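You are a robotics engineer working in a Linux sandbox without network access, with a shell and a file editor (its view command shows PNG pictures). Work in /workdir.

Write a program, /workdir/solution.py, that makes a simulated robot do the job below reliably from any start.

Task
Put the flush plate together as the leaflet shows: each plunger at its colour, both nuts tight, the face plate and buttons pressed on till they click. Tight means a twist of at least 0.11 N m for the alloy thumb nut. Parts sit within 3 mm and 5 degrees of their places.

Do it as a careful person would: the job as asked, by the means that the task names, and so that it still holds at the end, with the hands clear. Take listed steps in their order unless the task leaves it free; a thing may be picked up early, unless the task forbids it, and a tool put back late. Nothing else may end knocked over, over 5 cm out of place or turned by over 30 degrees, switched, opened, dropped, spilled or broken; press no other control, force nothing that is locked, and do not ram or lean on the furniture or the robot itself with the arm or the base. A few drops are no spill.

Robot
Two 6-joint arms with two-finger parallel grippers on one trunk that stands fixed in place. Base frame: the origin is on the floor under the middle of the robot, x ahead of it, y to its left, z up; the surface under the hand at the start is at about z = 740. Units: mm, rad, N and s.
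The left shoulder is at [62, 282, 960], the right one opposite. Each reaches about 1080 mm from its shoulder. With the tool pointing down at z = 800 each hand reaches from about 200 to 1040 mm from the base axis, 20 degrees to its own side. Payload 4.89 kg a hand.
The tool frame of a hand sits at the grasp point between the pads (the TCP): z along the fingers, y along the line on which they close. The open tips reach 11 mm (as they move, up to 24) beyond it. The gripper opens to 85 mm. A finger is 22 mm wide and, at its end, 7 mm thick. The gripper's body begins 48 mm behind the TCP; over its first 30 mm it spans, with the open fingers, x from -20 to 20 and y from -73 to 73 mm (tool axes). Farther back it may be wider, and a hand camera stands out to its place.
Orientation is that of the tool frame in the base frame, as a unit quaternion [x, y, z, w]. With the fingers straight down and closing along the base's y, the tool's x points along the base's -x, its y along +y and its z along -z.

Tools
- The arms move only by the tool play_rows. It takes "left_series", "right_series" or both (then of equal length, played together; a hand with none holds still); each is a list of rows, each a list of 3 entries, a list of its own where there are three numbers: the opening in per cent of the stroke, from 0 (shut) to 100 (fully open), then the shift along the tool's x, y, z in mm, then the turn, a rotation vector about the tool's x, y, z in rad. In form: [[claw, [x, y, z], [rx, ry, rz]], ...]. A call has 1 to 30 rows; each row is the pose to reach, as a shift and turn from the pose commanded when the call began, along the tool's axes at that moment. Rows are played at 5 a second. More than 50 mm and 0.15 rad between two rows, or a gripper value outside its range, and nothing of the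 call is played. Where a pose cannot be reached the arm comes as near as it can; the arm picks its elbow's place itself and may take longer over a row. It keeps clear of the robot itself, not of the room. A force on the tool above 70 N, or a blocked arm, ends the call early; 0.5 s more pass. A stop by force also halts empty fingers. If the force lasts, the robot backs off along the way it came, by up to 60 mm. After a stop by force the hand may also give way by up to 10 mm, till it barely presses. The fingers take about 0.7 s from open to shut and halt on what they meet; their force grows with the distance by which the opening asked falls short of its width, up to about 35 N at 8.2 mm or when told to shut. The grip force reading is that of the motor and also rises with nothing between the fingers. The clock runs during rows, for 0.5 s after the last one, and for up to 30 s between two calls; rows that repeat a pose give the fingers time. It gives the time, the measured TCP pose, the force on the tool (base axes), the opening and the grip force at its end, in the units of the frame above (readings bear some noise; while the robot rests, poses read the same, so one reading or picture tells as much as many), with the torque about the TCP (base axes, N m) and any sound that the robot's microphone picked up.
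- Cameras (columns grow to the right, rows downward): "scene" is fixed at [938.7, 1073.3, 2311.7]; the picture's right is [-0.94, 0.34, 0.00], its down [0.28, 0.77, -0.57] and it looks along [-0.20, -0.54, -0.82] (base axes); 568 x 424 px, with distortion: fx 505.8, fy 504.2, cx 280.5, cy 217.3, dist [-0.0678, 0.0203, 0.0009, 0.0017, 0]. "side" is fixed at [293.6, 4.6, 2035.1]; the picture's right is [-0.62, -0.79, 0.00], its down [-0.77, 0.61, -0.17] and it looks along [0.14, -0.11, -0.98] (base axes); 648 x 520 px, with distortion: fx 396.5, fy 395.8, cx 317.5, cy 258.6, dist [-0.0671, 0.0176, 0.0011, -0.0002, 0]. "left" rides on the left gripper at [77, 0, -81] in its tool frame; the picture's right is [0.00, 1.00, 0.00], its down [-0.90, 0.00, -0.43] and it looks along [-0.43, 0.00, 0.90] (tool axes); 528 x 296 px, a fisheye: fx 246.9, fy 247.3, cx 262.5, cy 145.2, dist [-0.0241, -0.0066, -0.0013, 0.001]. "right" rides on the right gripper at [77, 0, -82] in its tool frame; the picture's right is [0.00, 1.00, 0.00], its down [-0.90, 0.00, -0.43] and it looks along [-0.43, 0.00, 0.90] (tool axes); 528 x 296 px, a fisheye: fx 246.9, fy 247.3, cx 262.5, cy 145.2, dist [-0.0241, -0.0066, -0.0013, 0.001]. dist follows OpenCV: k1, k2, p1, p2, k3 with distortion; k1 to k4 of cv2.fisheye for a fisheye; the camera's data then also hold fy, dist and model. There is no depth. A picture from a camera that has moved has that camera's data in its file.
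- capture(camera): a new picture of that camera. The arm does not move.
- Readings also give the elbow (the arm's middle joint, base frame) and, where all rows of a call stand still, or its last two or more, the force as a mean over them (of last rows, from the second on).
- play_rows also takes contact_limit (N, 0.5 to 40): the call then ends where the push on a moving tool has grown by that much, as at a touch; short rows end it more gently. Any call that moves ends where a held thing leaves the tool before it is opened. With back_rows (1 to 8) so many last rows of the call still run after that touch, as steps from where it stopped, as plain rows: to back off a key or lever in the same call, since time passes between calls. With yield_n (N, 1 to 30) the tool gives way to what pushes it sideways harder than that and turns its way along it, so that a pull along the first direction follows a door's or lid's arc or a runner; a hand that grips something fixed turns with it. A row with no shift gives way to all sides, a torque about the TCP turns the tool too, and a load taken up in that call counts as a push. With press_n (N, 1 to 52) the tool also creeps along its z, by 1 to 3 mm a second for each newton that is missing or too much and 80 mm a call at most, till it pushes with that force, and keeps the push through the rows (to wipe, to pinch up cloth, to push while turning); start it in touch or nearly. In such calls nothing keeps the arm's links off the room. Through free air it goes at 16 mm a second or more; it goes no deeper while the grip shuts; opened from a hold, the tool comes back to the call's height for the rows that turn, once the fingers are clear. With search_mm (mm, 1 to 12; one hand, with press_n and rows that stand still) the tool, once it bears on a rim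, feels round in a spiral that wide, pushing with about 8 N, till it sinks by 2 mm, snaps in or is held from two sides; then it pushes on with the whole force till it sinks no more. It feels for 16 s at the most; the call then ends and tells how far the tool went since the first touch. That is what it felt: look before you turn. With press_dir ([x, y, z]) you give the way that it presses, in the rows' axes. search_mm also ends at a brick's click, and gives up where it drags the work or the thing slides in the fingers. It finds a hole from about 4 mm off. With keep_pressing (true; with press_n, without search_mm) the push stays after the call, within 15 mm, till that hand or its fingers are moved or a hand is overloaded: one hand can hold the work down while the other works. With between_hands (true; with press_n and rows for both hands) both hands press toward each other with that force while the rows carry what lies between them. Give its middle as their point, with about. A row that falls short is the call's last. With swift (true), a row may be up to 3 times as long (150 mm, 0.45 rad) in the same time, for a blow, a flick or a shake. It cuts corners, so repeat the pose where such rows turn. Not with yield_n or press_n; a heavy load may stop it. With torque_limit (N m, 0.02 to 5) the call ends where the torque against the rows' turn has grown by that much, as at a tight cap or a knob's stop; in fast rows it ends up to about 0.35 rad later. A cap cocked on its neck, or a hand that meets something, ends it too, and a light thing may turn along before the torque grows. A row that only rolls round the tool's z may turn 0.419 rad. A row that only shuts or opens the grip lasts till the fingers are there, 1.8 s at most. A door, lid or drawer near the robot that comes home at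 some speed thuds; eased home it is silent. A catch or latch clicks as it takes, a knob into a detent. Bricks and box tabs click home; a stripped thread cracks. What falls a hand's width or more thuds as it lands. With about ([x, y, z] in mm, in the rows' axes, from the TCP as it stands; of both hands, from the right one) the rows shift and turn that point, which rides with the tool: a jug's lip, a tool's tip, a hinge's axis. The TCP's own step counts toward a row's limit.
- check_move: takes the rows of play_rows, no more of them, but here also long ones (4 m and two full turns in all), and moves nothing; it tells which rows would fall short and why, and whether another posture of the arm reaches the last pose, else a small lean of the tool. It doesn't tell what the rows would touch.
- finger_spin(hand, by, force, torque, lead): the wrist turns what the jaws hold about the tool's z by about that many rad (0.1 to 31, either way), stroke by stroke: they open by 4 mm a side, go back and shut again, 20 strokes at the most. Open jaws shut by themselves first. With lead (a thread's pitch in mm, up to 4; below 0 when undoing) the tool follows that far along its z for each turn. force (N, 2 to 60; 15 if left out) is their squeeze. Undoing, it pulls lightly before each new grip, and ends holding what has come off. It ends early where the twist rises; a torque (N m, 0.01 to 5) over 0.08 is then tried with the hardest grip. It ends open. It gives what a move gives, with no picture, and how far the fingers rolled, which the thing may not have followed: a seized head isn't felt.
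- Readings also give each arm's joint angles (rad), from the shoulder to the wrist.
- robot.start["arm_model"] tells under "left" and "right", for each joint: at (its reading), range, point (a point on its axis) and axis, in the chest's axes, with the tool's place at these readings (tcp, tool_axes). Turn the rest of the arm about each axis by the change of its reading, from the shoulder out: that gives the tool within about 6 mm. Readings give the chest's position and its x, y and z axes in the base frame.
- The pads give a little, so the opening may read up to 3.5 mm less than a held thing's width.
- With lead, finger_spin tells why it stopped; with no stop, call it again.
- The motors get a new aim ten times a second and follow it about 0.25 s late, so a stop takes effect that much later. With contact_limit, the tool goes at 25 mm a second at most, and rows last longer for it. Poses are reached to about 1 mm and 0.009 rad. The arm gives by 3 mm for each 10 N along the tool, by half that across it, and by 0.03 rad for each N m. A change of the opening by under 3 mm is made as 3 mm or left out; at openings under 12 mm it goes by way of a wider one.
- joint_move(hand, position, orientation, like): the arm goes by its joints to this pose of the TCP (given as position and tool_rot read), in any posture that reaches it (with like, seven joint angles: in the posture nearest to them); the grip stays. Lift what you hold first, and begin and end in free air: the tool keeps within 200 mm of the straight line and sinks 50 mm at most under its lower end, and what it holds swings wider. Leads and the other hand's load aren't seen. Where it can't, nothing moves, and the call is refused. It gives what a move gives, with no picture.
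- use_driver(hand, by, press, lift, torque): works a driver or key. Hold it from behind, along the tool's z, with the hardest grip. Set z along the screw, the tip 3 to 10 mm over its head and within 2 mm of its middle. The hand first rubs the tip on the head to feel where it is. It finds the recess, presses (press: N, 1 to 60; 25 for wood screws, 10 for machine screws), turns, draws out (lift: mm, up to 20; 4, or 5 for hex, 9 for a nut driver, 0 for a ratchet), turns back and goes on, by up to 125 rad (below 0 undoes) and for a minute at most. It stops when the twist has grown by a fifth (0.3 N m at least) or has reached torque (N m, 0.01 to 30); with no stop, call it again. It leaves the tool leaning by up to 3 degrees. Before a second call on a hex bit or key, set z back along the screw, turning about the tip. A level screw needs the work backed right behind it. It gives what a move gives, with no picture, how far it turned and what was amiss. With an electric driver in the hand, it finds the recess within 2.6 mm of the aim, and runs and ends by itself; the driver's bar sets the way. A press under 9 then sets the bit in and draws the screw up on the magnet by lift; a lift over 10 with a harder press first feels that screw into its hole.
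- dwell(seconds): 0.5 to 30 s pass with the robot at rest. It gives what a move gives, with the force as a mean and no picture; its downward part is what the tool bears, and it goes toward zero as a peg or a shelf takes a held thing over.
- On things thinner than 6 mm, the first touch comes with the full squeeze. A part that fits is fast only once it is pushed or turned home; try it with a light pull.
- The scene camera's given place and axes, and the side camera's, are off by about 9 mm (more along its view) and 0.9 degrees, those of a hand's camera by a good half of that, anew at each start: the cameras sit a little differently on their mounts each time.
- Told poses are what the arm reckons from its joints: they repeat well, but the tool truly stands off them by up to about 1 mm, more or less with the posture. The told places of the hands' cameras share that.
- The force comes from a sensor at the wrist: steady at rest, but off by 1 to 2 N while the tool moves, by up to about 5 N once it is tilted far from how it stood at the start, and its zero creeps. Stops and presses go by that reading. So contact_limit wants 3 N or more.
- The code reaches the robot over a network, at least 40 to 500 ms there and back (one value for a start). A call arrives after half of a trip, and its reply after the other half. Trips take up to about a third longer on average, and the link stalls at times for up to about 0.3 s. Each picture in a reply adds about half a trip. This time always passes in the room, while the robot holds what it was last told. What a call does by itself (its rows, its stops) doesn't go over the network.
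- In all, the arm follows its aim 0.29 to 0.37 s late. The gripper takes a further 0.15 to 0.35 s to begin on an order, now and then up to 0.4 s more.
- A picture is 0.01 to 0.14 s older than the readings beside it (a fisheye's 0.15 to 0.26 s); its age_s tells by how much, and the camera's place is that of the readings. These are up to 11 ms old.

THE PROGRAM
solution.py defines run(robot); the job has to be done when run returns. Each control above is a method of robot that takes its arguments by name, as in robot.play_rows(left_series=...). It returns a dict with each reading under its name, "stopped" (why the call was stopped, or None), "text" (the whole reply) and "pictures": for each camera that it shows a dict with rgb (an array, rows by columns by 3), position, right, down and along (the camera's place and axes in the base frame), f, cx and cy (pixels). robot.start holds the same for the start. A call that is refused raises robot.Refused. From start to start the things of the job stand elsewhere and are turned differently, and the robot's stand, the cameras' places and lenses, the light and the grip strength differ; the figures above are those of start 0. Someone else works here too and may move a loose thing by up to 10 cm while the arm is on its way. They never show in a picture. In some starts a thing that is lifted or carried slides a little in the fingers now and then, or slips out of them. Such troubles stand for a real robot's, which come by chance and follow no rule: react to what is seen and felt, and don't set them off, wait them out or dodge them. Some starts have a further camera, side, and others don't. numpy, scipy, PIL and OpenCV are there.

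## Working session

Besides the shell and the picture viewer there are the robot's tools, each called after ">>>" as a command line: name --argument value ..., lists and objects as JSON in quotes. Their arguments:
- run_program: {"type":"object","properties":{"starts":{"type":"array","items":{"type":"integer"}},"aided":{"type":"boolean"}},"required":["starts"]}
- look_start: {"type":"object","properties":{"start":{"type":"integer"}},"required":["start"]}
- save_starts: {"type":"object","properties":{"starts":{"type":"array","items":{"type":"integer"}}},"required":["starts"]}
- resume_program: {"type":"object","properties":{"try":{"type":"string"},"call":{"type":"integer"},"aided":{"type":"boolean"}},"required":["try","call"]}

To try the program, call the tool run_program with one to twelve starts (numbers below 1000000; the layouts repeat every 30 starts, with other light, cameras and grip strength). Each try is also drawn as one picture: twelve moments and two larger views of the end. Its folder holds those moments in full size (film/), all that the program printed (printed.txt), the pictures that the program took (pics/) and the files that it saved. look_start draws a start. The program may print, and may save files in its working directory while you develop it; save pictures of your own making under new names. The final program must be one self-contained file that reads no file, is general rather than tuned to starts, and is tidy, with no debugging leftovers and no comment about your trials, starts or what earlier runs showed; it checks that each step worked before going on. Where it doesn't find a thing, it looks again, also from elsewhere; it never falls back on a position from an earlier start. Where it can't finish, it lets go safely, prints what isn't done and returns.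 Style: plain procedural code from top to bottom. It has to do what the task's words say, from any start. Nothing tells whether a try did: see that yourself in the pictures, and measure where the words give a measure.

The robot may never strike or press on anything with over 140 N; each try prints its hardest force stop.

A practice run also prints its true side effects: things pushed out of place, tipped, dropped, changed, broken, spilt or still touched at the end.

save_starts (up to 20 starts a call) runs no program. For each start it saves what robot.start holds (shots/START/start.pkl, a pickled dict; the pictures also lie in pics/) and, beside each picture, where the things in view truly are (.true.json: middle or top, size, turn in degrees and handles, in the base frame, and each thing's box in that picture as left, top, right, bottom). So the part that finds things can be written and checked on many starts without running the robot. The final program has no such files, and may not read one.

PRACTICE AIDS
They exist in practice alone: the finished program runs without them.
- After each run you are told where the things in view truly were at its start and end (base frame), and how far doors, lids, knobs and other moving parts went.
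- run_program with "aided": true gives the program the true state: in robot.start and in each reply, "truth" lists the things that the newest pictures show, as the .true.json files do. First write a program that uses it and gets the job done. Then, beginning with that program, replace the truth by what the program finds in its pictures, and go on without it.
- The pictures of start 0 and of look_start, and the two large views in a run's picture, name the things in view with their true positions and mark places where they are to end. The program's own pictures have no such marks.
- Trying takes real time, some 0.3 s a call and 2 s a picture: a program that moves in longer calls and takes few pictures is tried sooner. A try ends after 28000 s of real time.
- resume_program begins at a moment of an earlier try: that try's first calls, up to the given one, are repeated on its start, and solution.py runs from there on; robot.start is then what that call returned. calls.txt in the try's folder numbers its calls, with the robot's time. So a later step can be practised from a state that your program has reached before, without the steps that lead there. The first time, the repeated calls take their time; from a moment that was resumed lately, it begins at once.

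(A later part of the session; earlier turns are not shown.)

```bash
cd /workdir && ls -la . src && cat src/a_base.py
```

```text
.:
total 140
drwxr-xr-x  8 agent agent 4096 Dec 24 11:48 .
drwxr-xr-x 22 root  root  4096 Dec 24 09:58 ..
-rw-r--r--  1 agent agent 2047 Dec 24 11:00 collect.py
-rw-r--r--  1 agent agent 3368 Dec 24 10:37 devlib.py
-rw-r--r--  1 agent agent 2360 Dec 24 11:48 dv.py
-rw-r--r--  1 agent agent 1465 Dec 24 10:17 explore1.py
-rw-r--r--  1 agent agent 2193 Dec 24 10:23 explore2.py
-rw-r--r--  1 agent agent 2309 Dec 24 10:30 explore3.py
-rw-r--r--  1 agent agent 2293 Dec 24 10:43 explore4.py
-rw-r--r--  1 agent agent  704 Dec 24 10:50 explore5.py
-rw-r--r--  1 agent agent 1705 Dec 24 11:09 explore6.py
-rw-r--r--  1 agent agent 1726 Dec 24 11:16 explore7.py
-rw-r--r--  1 agent agent 1196 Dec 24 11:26 explore8.py
-rw-r--r--  1 agent agent 2474 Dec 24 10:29 geo.py
drwxr-xr-x  2 agent agent 4096 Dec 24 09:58 pics
drwxr-xr-x 15 agent agent 4096 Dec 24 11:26 runs
drwxr-xr-x 42 agent agent 4096 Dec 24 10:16 shots
-rw-r--r--  1 agent agent 4564 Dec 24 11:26 solution.py
drwxr-xr-x  2 agent agent 4096 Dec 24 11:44 src
drwxr-xr-x  3 agent agent 4096 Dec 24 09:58 start0
-rw-r--r--  1 agent agent  399 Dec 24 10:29 t1.py
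-rw-r--r--  1 agent agent  972 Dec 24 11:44 t10.py
-rw-r--r--  1 agent agent 1048 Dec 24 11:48 t11.py
-rw-r--r--  1 agent agent 2561 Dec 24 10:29 t2.py
-rw-r--r--  1 agent agent 2076 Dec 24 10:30 t3.py
-rw-r--r--  1 agent agent 2434 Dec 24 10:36 t4.py
-rw-r--r--  1 agent agent  785 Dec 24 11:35 t5.py
-rw-r--r--  1 agent agent 1301 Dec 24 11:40 t6.py
-rw-r--r--  1 agent agent 2003 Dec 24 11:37 t7.py
-rw-r--r--  1 agent agent 2331 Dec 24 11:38 t8.py
-rw-r--r--  1 agent agent 1210 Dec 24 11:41 t9.py
-rw-r--r--  1 agent agent  394 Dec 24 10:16 truth.py
drwxr-xr-x  2 agent agent 4096 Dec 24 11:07 v
-rw-r--r--  1 agent agent  551 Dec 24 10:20 vw.py

src:
total 52
drwxr-xr-x 2 agent agent  4096 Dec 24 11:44 .
drwxr-xr-x 8 agent agent  4096 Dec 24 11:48 ..
-rw-r--r-- 1 agent agent  8394 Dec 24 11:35 a_base.py
-rw-r--r-- 1 agent agent 14177 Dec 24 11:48 b_vision.py
-rw-r--r-- 1 agent agent 13533 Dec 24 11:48 c_survey.py
import cv2
import numpy as np
from scipy import ndimage
from scipy.spatial.transform import Rotation

UP = np.array([0.0, 0.0, 1.0])
DOWN = np.diag([-1.0, 1.0, -1.0])
SIDE = {"left": 1, "right": -1}
STROKE = 85.0
state = {}


# ---------------------------------------------------------------- geometry

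def turn(vector):
    return Rotation.from_rotvec(vector).as_matrix()


def turn_vector(matrix):
    return Rotation.from_matrix(matrix).as_rotvec()


def yawed(angle):
    return turn([0, 0, angle])


def length(vector):
    return float(np.linalg.norm(vector))


def unit(vector):
    return np.asarray(vector, float) / (length(vector) + 1e-12)


def wrapped(angle):
    return (angle + np.pi) % (2 * np.pi) - np.pi


def angle_between(a, b):
    return float(np.arctan2(length(np.cross(a, b)), np.dot(a, b)))


def swing(a, b):
    """The least turn that brings direction a to direction b."""
    axis = np.cross(a, b)
    return turn(unit(axis if length(axis) > 1e-9 else [1, 0, 0]) * angle_between(a, b))


def compose(a, b):
    """A pose is a pair: position and rotation matrix."""
    return a[0] + a[1] @ b[0], a[1] @ b[1]


def inverse(a):
    return -a[1].T @ a[0], a[1].T


def placed(pose, points):
    return np.asarray(points, float) @ pose[1].T + pose[0]


def raised(pose, height):
    return pose[0] + height * UP, pose[1]


def at_height(pose, z):
    return raised(pose, z - pose[0][2])


# ---------------------------------------------------------------- arms

def note(reply):
    state["reading"] = reply
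    return reply


def measured(hand):
    reading = state["reading"]
    return (np.array(reading[hand + "_position"], float),
            Rotation.from_quat(reading[hand + "_tool_rot"]).as_matrix())


def width(hand):
    return state["reading"][hand + "_width"]


def tip_depth(opening):
    """How far the finger tips reach beyond the TCP at this opening."""
    return float(np.interp(opening, [0, 17, 34, 46, 59, 72, 85], [23.8, 24.2, 23.0, 21.3, 18.9, 15.4, 10.7]))


def posture(hand, pose):
    """The arm's bearing, its stretch, the roll of its last joint and its wrist centres."""
    position, rotation = pose
    shoulder = state["shoulder"][hand]
    wrist = position - 242 * rotation[:, 2]
    out = wrist - shoulder
    bearing = np.arctan2(out[1], out[0]) + SIDE[hand] * np.arcsin(133.3 / max(134.0, length(out[:2])))
    across = np.array([-np.sin(bearing), np.cos(bearing), 0])
    link = unit(np.cross(rotation[:, 2], across))
    middle = wrist - 100 * link
    inner = middle + SIDE[hand] * 133.3 * across
    roll = np.arctan2(np.cross(link, rotation[:, 0]) @ rotation[:, 2], -link @ rotation[:, 0])
    return {"bearing": bearing, "stretch": length(inner - shoulder), "roll": roll,
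            "wrists": np.array([wrist, middle, inner]), "sideways": abs(rotation[:, 2] @ across)}


def reachable(hand, pose, spare=6.0):
    arm = posture(hand, pose)
    return 190 < arm["stretch"] < 816 - spare and abs(arm["roll"]) < 2.9 and arm["sideways"] < 0.9


def upright_tool(hand, position, roll=0.0):
    """The fingers straight down, rolled by so much from the middle of the last joint's range."""
    position = np.array(position, float)
    return position, yawed(posture(hand, (position, DOWN))["bearing"] + roll) @ DOWN


def lean_and_yaw(hand, pose):
    """A tool's lean and its yaw, the latter counted the way that the last joint can turn."""
    lean = swing(-UP, pose[1][:, 2])
    level = lean.T @ pose[1] @ DOWN
    arm = posture(hand, pose)
    near = arm["bearing"] + arm["roll"]
    return turn_vector(lean), near + wrapped(np.arctan2(level[1, 0], level[0, 0]) - near)


def poses_between(hand, a, b, step):
    lean_a, yaw_a = lean_and_yaw(hand, a)
    lean_b, yaw_b = lean_and_yaw(hand, b)
    shift, lean, yaw = length(b[0] - a[0]), length(lean_b - lean_a), abs(yaw_b - yaw_a)
    only_roll = shift < 1e-6 and lean < 1e-6
    count = max(1, int(np.ceil(yaw / 0.41 if only_roll else max(shift / step, (lean + yaw) / 0.145))))
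    return [(a[0] + s * (b[0] - a[0]),
             turn(lean_a + s * (lean_b - lean_a)) @ yawed(yaw_a + s * (yaw_b - yaw_a)) @ DOWN)
            for s in np.arange(1, count + 1) / count]


def row(hand, pose):
    shift, rotation = compose(inverse(state["aim"][hand]), pose)
    return [100 * state["opening"][hand] / STROKE, shift.tolist(), turn_vector(rotation).tolist()]


def play(hand, poses, **options):
    """Plays poses as rows, in as many calls as they need, and keeps track of the commanded pose."""
    while True:
        rows = []
        for pose in poses[:30]:
            if rows and length(row(hand, pose)[2]) > 2.7:
                break
            rows.append(row(hand, pose))
        reply = note(state["robot"].play_rows(**{hand + "_series": rows}, **options))
        astray = "out of reach" in reply["text"] or "press_n" in options or "yield_n" in options
        if reply["stopped"] or astray:
            state["aim"][hand] = measured(hand)
            return reply
        state["aim"][hand] = poses[len(rows) - 1]
        poses = poses[len(rows):]
        if not poses:
            return reply


def move(hand, *goals, step=48.0, rest=0, **options):
    poses, last = [], state["aim"][hand]
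    for goal in goals:
        poses += poses_between(hand, last, goal, step)
        last = goal
    return play(hand, poses + [last] * rest, **options)


def grip(hand, opening):
    state["opening"][hand] = float(np.clip(opening, 0, STROKE))
    return play(hand, [state["aim"][hand]])


def travel(hand, goal, height, rest=0):
    """Goes up to the given height, across and down to the goal, rolling the hand on the way."""
    here = state["aim"][hand]
    top = at_height(here, max(here[0][2], height))
    over = at_height(goal, max(goal[0][2], height))
    goals = [top] if top[0][2] > here[0][2] + 0.5 else []
    top = top if goals else here
    lean, yaw = lean_and_yaw(hand, top)
    missing = lean_and_yaw(hand, over)[1] - yaw
    extra = np.sign(missing) * max(0.0, abs(missing) - 0.145 * length(over[0] - top[0]) / 48)
    if abs(extra) > 0.3:
        goals.append((top[0], turn(lean) @ yawed(yaw + extra) @ DOWN))
    if over[0][2] > goal[0][2] + 0.5:
        goals.append(over)
    return move(hand, *goals, goal, rest=rest)


def within_reach(hand, pose):
    """The pose, drawn toward the shoulder as far as needed."""
    toward = unit((state["shoulder"][hand] - pose[0]) * [1, 1, 0])
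    for shift in range(0, 400, 5):
        if posture(hand, (pose[0] + shift * toward, pose[1]))["stretch"] < 805:
            break
    return pose[0] + shift * toward, pose[1]


def park(hand):
    position = state["shoulder"][hand] + [400, SIDE[hand] * 90, 30]
    travel(hand, upright_tool(hand, position), state["table"] + 150)


def begin(robot):
    start = robot.start
    state.clear()
    state.update(robot=robot, reading=start, table=740.0, aim={}, opening={}, shoulder={}, mount={})
    for hand in SIDE:
        base = np.array(start["arm_model"][hand]["point"][0])
        state["shoulder"][hand] = np.array(start["chest position"]) + base @ np.array(start["chest axes"])
        state["aim"][hand] = measured(hand)
        state["opening"][hand] = STROKE
        picture = start["pictures"][hand]
        told = camera_axes(picture)
        state["mount"][hand] = (told.T @ (picture["position"] - measured(hand)[0]), np.eye(3))


# ---------------------------------------------------------------- cameras

def camera_axes(picture):
    return turn(turn_vector(np.array([picture["right"], picture["down"], picture["along"]]).T))


def look(hand):
    picture = state["robot"].capture(camera=hand)["pictures"][hand]
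    return prepared({"hand": hand, "image": picture["rgb"].astype(np.float32), "told": camera_axes(picture),
                     "tool": measured(hand), "opening": width(hand), "dist": np.array(picture["dist"]),
                     "focal": np.array([picture["f"], picture["fy"]]),
                     "middle": np.array([picture["cx"], picture["cy"]])})


def aiming(hand, target, distance, roll=0.0, lean=0.0):
    """A tool pose with the target in the middle of the picture; a lean over 0 looks more from the side."""
    rotation = upright_tool(hand, target, roll)[1] @ turn([0, -lean, 0])
    eye = np.array(target, float) - distance * rotation @ [-0.43, 0, 0.90]
    return within_reach(hand, (eye - rotation @ [77, 0, -81], rotation))
```

```bash
cd /workdir && cat src/b_vision.py
```

```text
def eye(view, mount=None):
    offset, twist = mount or state["mount"][view["hand"]]
    return view["tool"][0] + view["told"] @ offset, view["told"] @ twist


def pixels(view, points, mount=None):
    position, axes = eye(view, mount)
    local = (points - position) @ axes
    radius = np.hypot(local[..., 0], local[..., 1]) + 1e-9
    angle = np.minimum(np.arctan2(radius, local[..., 2]), 1.6)
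    bent = angle * np.polyval([*view["dist"][::-1], 1.0], angle * angle)
    return view["middle"] + view["focal"] * local[..., :2] * (bent / radius)[..., None]


def sampled(image, places):
    places = places.astype(np.float32)
    return cv2.remap(image, places[..., 0], places[..., 1], cv2.INTER_LINEAR)


def block(x, y, z, spacing):
    return np.array(np.meshgrid(*[np.linspace(a, b, 2 + int(abs(b - a) / spacing)) for a, b in (x, y, z)])
                    ).reshape(3, -1).T


def finger_pieces(opening):
    """Pads and links of both fingers as convex clouds of points in the tool frame."""
    inner, tip = opening / 2, tip_depth(opening)
    sections = [(11, (inner, tip), (inner + 7.5, tip), (inner, tip - 38), (inner + 8, tip - 38), 2.5),
                (14, (inner + 5, tip - 19), (inner + 10, tip - 19), (inner + 2, tip - 46), (inner + 29, tip - 46), 5),
                (20, (inner + 1, tip - 40), (inner + 27, tip - 44), (6, -78), (72, -70), 7)]
    pieces = []
    for half, a, b, c, d, spacing in sections:
        x, s, t = block((-half, half), (0, 22), (0, 38), spacing).T / np.array([[1], [22], [38]])
        y, z = np.array([a, b, c, d]).T @ [(1 - s) * (1 - t), s * (1 - t), (1 - s) * t, s * t]
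        pieces += [np.c_[x, y, z], np.c_[x, -y, z]]
    return pieces


def without(view, clouds, margin=2):
    """The view with the convex clouds of points blanked out."""
    hidden = np.zeros(view["clear"].shape, np.uint8)
    for cloud in clouds:
        cv2.fillConvexPoly(hidden, cv2.convexHull(np.round(pixels(view, cloud)).astype(np.int32)), 1)
    hidden = cv2.dilate(hidden, np.ones((2 * margin + 1,) * 2, np.uint8))
    return {**view, "clear": view["clear"] * (1 - hidden)}


def past_fingers(view, margin=2):
    return without(view, [placed(view["tool"], piece) for piece in finger_pieces(view["opening"])], margin)


def prepared(view):
    """Adds to a view which pixels lie within the lens's circle, and the colour of the wood in it."""
    image = view["image"]
    lines, columns = np.indices(image.shape[:2])
    lit = cv2.blur(image.max(axis=2), (3, 3)) > 9
    lit |= np.hypot(columns - view["middle"][0], lines - view["middle"][1]) < view["focal"][0]
    clear = cv2.erode(lit.astype(np.uint8), np.ones((7, 7), np.uint8), borderValue=0)
    warmth = (image[..., 0] - image[..., 2]) / (image[..., 0] + image[..., 2] + 20)
    wood = np.median(image[warmth >= min(0.11, np.percentile(warmth, 90))], axis=0)
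    return {**view, "clear": clear, "wood": np.maximum(wood, 20)}


# ---------------------------------------------------------------- shapes
# A shape is given about its middle. Cylinders: x, y, radius, bottom, top. Boxes: half length, half width,
# bottom, top. Circles (holes and dots): x, y, radius, z, and whether they face up or down.

POSTS = [(x, y, 5.9, 4.0, 54.5) for x in (-100, 100) for y in (-62, 62)]
STUDS = [(x, 0, radius, 4.0, top) for x in (-92, 92) for radius, top in ((8.0, 35.0), (2.5, 53.5))]
SLEEVES = [(x, 0, 9.7, 4.0, 22.0) for x in (-45, 45)]
DOTS = {"blue": (-45, -52, 8.0, 5.0, 1), "green": (45, -52, 8.0, 5.0, 1)}
PLUNGER = {"cylinders": [(0, 0, 6.0, -23.0, -1.6), (0, 0, 15.0, -1.6, 1.0), (0, 0, 6.9, 1.0, 22.5)]}
SHAPES = {
    "spring": {"cylinders": [(0, 0, 12.75, -12.0, 12.0)],
               "circles": [(0, 0, 11.0, 12.6, 1), (0, 0, 11.0, -12.6, -1)]},
    "blue plunger": PLUNGER,
    "green plunger": PLUNGER,
    "nut": {"cylinders": [(0, 0, 9.8, -5.5, 5.5)], "circles": [(0, 0, 2.6, 5.5, 1), (0, 0, 3.8, -5.5, -1)]},
    "large button": {"cylinders": [(0, 0, 28.7, -9.5, 9.1)]},
    "small button": {"cylinders": [(0, 0, 20.7, -9.5, 9.1)]},
    "holder": {"cylinders": [(0, 0, 14.0, -10.0, 10.0)], "circles": [(0, 0, 6.7, 10.0, 1)]},
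    "bar": {"boxes": [(104.0, 16.0, -3.7, 3.8)],
            "circles": [(x, 0, r, 3.8, 1) for x, r in ((-92, 2.9), (-45, 7.6), (45, 7.6), (92, 2.9))]},
    "plate": {"boxes": [(122.0, 82.5, 1.5, 6.0)], "circles": [(-45, 0, 29.5, 6.0, 1), (45, 0, 21.5, 6.0, 1)]},
    "board": {"boxes": [(132.0, 147.0, 8.9, 9.0)]},
    "frame": {"boxes": [(116.0, 76.9, 0.0, 16.0)], "cylinders": POSTS + SLEEVES,
              "circles": [*DOTS.values(), (-45, 0, 6.5, 22.0, 1), (45, 0, 6.5, 22.0, 1)]},
}


def ring(x, y, radius, z):
    count = int(np.clip(3.5 * radius, 16, 56))
    angle = (np.arange(count) + 0.5) * 2 * np.pi / count
    out = np.c_[np.cos(angle), np.sin(angle), np.zeros(count)]
    return radius * out + [x, y, z], out[:, [1, 0, 2]] * [-1, 1, 0], out


def stroke(a, b, spacing):
    count = max(1, int(length(b - a) / spacing))
    return a + np.outer((np.arange(count) + 0.5) / count, b - a), np.tile(unit(b - a), (count, 1))


def outline(shape, viewpoint):
    """Points and directions of the edges that are seen from a viewpoint, all in the shape's frame."""
    edges = []
    for x, y, radius, bottom, top in shape.get("cylinders", []):
        for z, facing in ((top, 1), (bottom, -1)):
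            points, along, out = ring(x, y, radius, z)
            seen = (np.sum((viewpoint - points) * out, axis=1) > 0) | (facing * (viewpoint[2] - z) > 0)
            edges.append((points[seen], along[seen]))
        away = viewpoint[:2] - [x, y]
        if length(away) > 1.5 * radius:
            for angle in np.arctan2(away[1], away[0]) + np.arccos(radius / length(away)) * np.array([-1, 1]):
                foot = np.array([x + radius * np.cos(angle), y + radius * np.sin(angle), bottom])
                edges.append(stroke(foot, foot + (top - bottom) * UP, 2.5))
    for x, y, radius, z, facing in shape.get("circles", []):
        if facing * unit(viewpoint - [x, y, z])[2] > 0.25:
            edges.append(ring(x, y, radius, z)[:2])
    for half_x, half_y, bottom, top in shape.get("boxes", []):
        corners = np.array([[1, -1, 0], [1, 1, 0], [-1, 1, 0], [-1, -1, 0]]) * [half_x, half_y, 0]
        for a, b in zip(corners, np.roll(corners, -1, axis=0)):
            edges.append(stroke(a + top * UP, b + top * UP, 5.0))
            if unit(viewpoint - a) @ unit(a + b) > 0 and top - bottom > 1:
                edges.append(stroke(a + bottom * UP, b + bottom * UP, 5.0))
    points, along = (np.concatenate(part) for part in zip(*edges))
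    sight = viewpoint - points
    seen = np.ones(len(points), bool)
    for x, y, radius, bottom, top in shape.get("cylinders", []):
        ends = np.sort((np.array([[bottom + 0.2], [top - 0.2]]) - points[:, 2]) / (sight[:, 2] + 1e-9), axis=0)
        offset = points[:, :2] - [x, y]
        nearest = -np.sum(offset * sight[:, :2], axis=1) / (np.sum(sight[:, :2] ** 2, axis=1) + 1e-9)
        nearest = np.clip(nearest, np.maximum(ends[0], 0), np.maximum(ends[1], 0))
        seen &= (ends[1] < 0) | (np.linalg.norm(offset + nearest[:, None] * sight[:, :2], axis=1) > radius - 0.3)
    return points[seen], along[seen]


def drums(cylinders):
    return [np.concatenate([ring(x, y, radius, z)[0] for z in ends]) for x, y, radius, *ends in cylinders]


def pieces(kind):
    """The room that a thing takes up, as convex clouds of points in its own frame."""
    if kind == "frame":
        walls = [block((-116, 116), (74 * side, 77 * side), (0, 16), 20) for side in (-1, 1)]
        walls += [block((113 * side, 116 * side), (-77, 77), (0, 16), 20) for side in (-1, 1)]
        return [block((-116, 116), (-77, 77), (0, 4), 20)] + walls + drums(POSTS + STUDS + SLEEVES)
    boxes = {"bar": (104, 16, -4, 4), "plate": (122, 82.5, -6, 6), "board": (135, 150, 0, 9)}
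    if kind in boxes:
        half_x, half_y, *ends = boxes[kind]
        return [block((-half_x, half_x), (-half_y, half_y), ends, 10)]
    return drums(SHAPES[kind]["cylinders"])


def clouds(kind, pose):
    return [placed(pose, piece) for piece in pieces(kind)]


# ---------------------------------------------------------------- fitting shapes to pictures

def drawn(view, shape, pose):
    """A shape's edge points in its own frame and in the picture, with their normals there."""
    points, along = outline(shape, placed(inverse(pose), eye(view)[0]))
    places = pixels(view, placed(pose, points))
    along = pixels(view, placed(pose, points + 0.1 * along)) - places
    along /= np.linalg.norm(along, axis=1, keepdims=True) + 1e-12
    return points, places, along[:, ::-1] * [1, -1]


def edges_near(view, shape, pose, reach):
    """Looks for an edge within reach (pixels) across each point of the outline."""
    points, places, normals = drawn(view, shape, pose)
    seen = sampled(view["clear"], places[None])[0] > 0
    points, places, normals = points[seen], places[seen], normals[seen]
    if not seen.any():
        return points, places, normals, np.zeros(0), np.zeros(0)
    steps = np.arange(-reach - 1.25, reach + 1.3, 0.25)
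    lines = places[:, None] + steps[:, None] * normals[:, None]
    along = normals[:, None, ::-1] * [1, -1]
    profile = sum(sampled(view["image"], lines + k * along) for k in (-0.8, 0, 0.8)) / 3
    slope = np.linalg.norm(profile[:, 6:] - profile[:, :-6], axis=2)
    steps = steps[5:-5]
    before, here, after = slope[:, :-4], slope[:, 2:-2], slope[:, 4:]
    peaks = here * ((here >= slope[:, 1:-3]) & (here >= slope[:, 3:-1]))
    best = np.arange(len(points)), np.argmax(peaks * (1 - 0.5 * (steps / reach) ** 2), axis=1)
    bend = np.minimum(before[best] - 2 * here[best] + after[best], -1e-3)
    offset = steps[best[1]] + np.clip(0.25 * (before[best] - after[best]) / bend, -0.25, 0.25)
    contrast = peaks[best] / (np.linalg.norm(profile, axis=2).mean(axis=1) + 100)
    return points, places + offset[:, None] * normals, normals, contrast ** 2 / (contrast ** 2 + 0.06 ** 2), offset


def support(views, shape, pose):
    """The share of the visible outline that lies on edges."""
    found = [edges_near(view, shape, pose, 2.0)[3:] for view in views]
    strength, offset = (np.concatenate(part) for part in zip(*found))
    return float(np.sum(strength * np.exp(-offset ** 2 / 1.5)) / (len(offset) + 5))


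def fit(views, shape, pose, slack, reaches=(3.0, 2.0, 1.5, 1.5), calibrate=False):
    """Moves a shape onto the edges in the views, within a slack of shift and turn along its own axes.

    With calibrate, the place of the camera on its hand is adjusted together with it."""
    hand = views[0]["hand"]
    mount = state["mount"][hand]
    scale = np.array([*slack, *([8.0] * 3 + [0.02] * 3 if calibrate else [0.0] * 6)])
    free = np.flatnonzero(scale)
    change = np.zeros(12)

    def changed(values):
        d = values * scale
        return compose(pose, (d[:3], turn(d[3:6]))), (mount[0] + d[6:9], mount[1] @ turn(d[9:]))

    def misses(values):
        there, camera = changed(values)
        return np.concatenate([np.sum((pixels(view, placed(there, points), camera) - places) * normals, axis=1)
                               for view, (points, places, normals, _, _) in zip(views, found)])

    for reach in reaches:
        found = [edges_near(view, shape, changed(change)[0], reach) for view in views]
        strength = np.concatenate([edges[3] for edges in found])
        miss = misses(change)
        slopes = np.array([misses(change + 1e-3 * np.eye(12)[k]) - miss for k in free]).T / 1e-3
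        step = np.zeros(len(free))
        for _ in range(5):
            weights = strength / (1 + ((miss + slopes @ step) / (0.35 * reach)) ** 2)
            step = -np.linalg.solve(slopes.T * weights @ slopes + np.eye(len(free)),
                                    slopes.T @ (weights * miss) + change[free])
        change[free] += step
        state["mount"][hand] = changed(change)[1]
    return changed(change)[0]


def edge_maps(view, blur):
    """For eight directions, how surely an edge runs across that direction at each pixel."""
    image = cv2.GaussianBlur(view["image"], (0, 0), 0.6)
    level = np.linalg.norm(image, axis=2) + 100
    dx, dy = (cv2.Sobel(image, cv2.CV_32F, *order, scale=1 / 8) for order in ((1, 0), (0, 1)))
    slopes = [np.linalg.norm(np.cos(a) * dx + np.sin(a) * dy, axis=2) / level for a in np.arange(8) * np.pi / 8]
    maps = []
    for k in range(8):
        excess = np.maximum(slopes[k] - 1.3 * slopes[k - 4], 0) ** 2
        sure = np.where(view["clear"] > 0, excess / (excess + 0.03 ** 2), 0.15).astype(np.float32)
        maps.append(cv2.GaussianBlur(sure, (0, 0), blur))
    return np.array(maps)


def directions(spacing, most_tilt):
    """Straight up and rings of tilted directions about it."""
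    found = []
    for tilt in np.arange(0, most_tilt + 1e-6, spacing):
        count = max(1, int(round(2 * np.pi * np.sin(tilt) / spacing)))
        found += [yawed(2 * np.pi * k / count) @ [np.sin(tilt), 0, np.cos(tilt)] for k in range(count)]
    return found


def best_shift(views, maps, shape, pose, shifts):
    """The shift of the pose that lays its outline best on edges, and how well."""
    total = np.zeros(len(shifts))
    for view, sure in zip(views, maps):
        _, places, normals = drawn(view, shape, pose)
        every = 1 + len(places) // 70
        places, normals = places[::every], normals[::every]
        moved = pixels(view, pose[0] + shifts) - pixels(view, pose[0])
        column, line = (np.clip(places[:, k] + moved[:, k, None] + 0.5, 0, sure.shape[2 - k] - 1).astype(int)
                        for k in range(2))
        heading = np.round(np.arctan2(normals[:, 1], normals[:, 0]) * 8 / np.pi).astype(int) % 8
        total += sure[heading, line, column].mean(axis=1)
    return total.max() / len(views), (pose[0] + shifts[total.argmax()], pose[1])


def standing_height(kind, rotation):
    """How high a thing's middle is above what it rests on."""
    return -float(np.min(np.concatenate(pieces(kind)) @ rotation[2]))


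def tilt(pose):
    return angle_between(pose[1][:, 2], UP)


def levelled(pose):
    return pose[0], swing(pose[1][:, 2], UP) @ pose[1]
```

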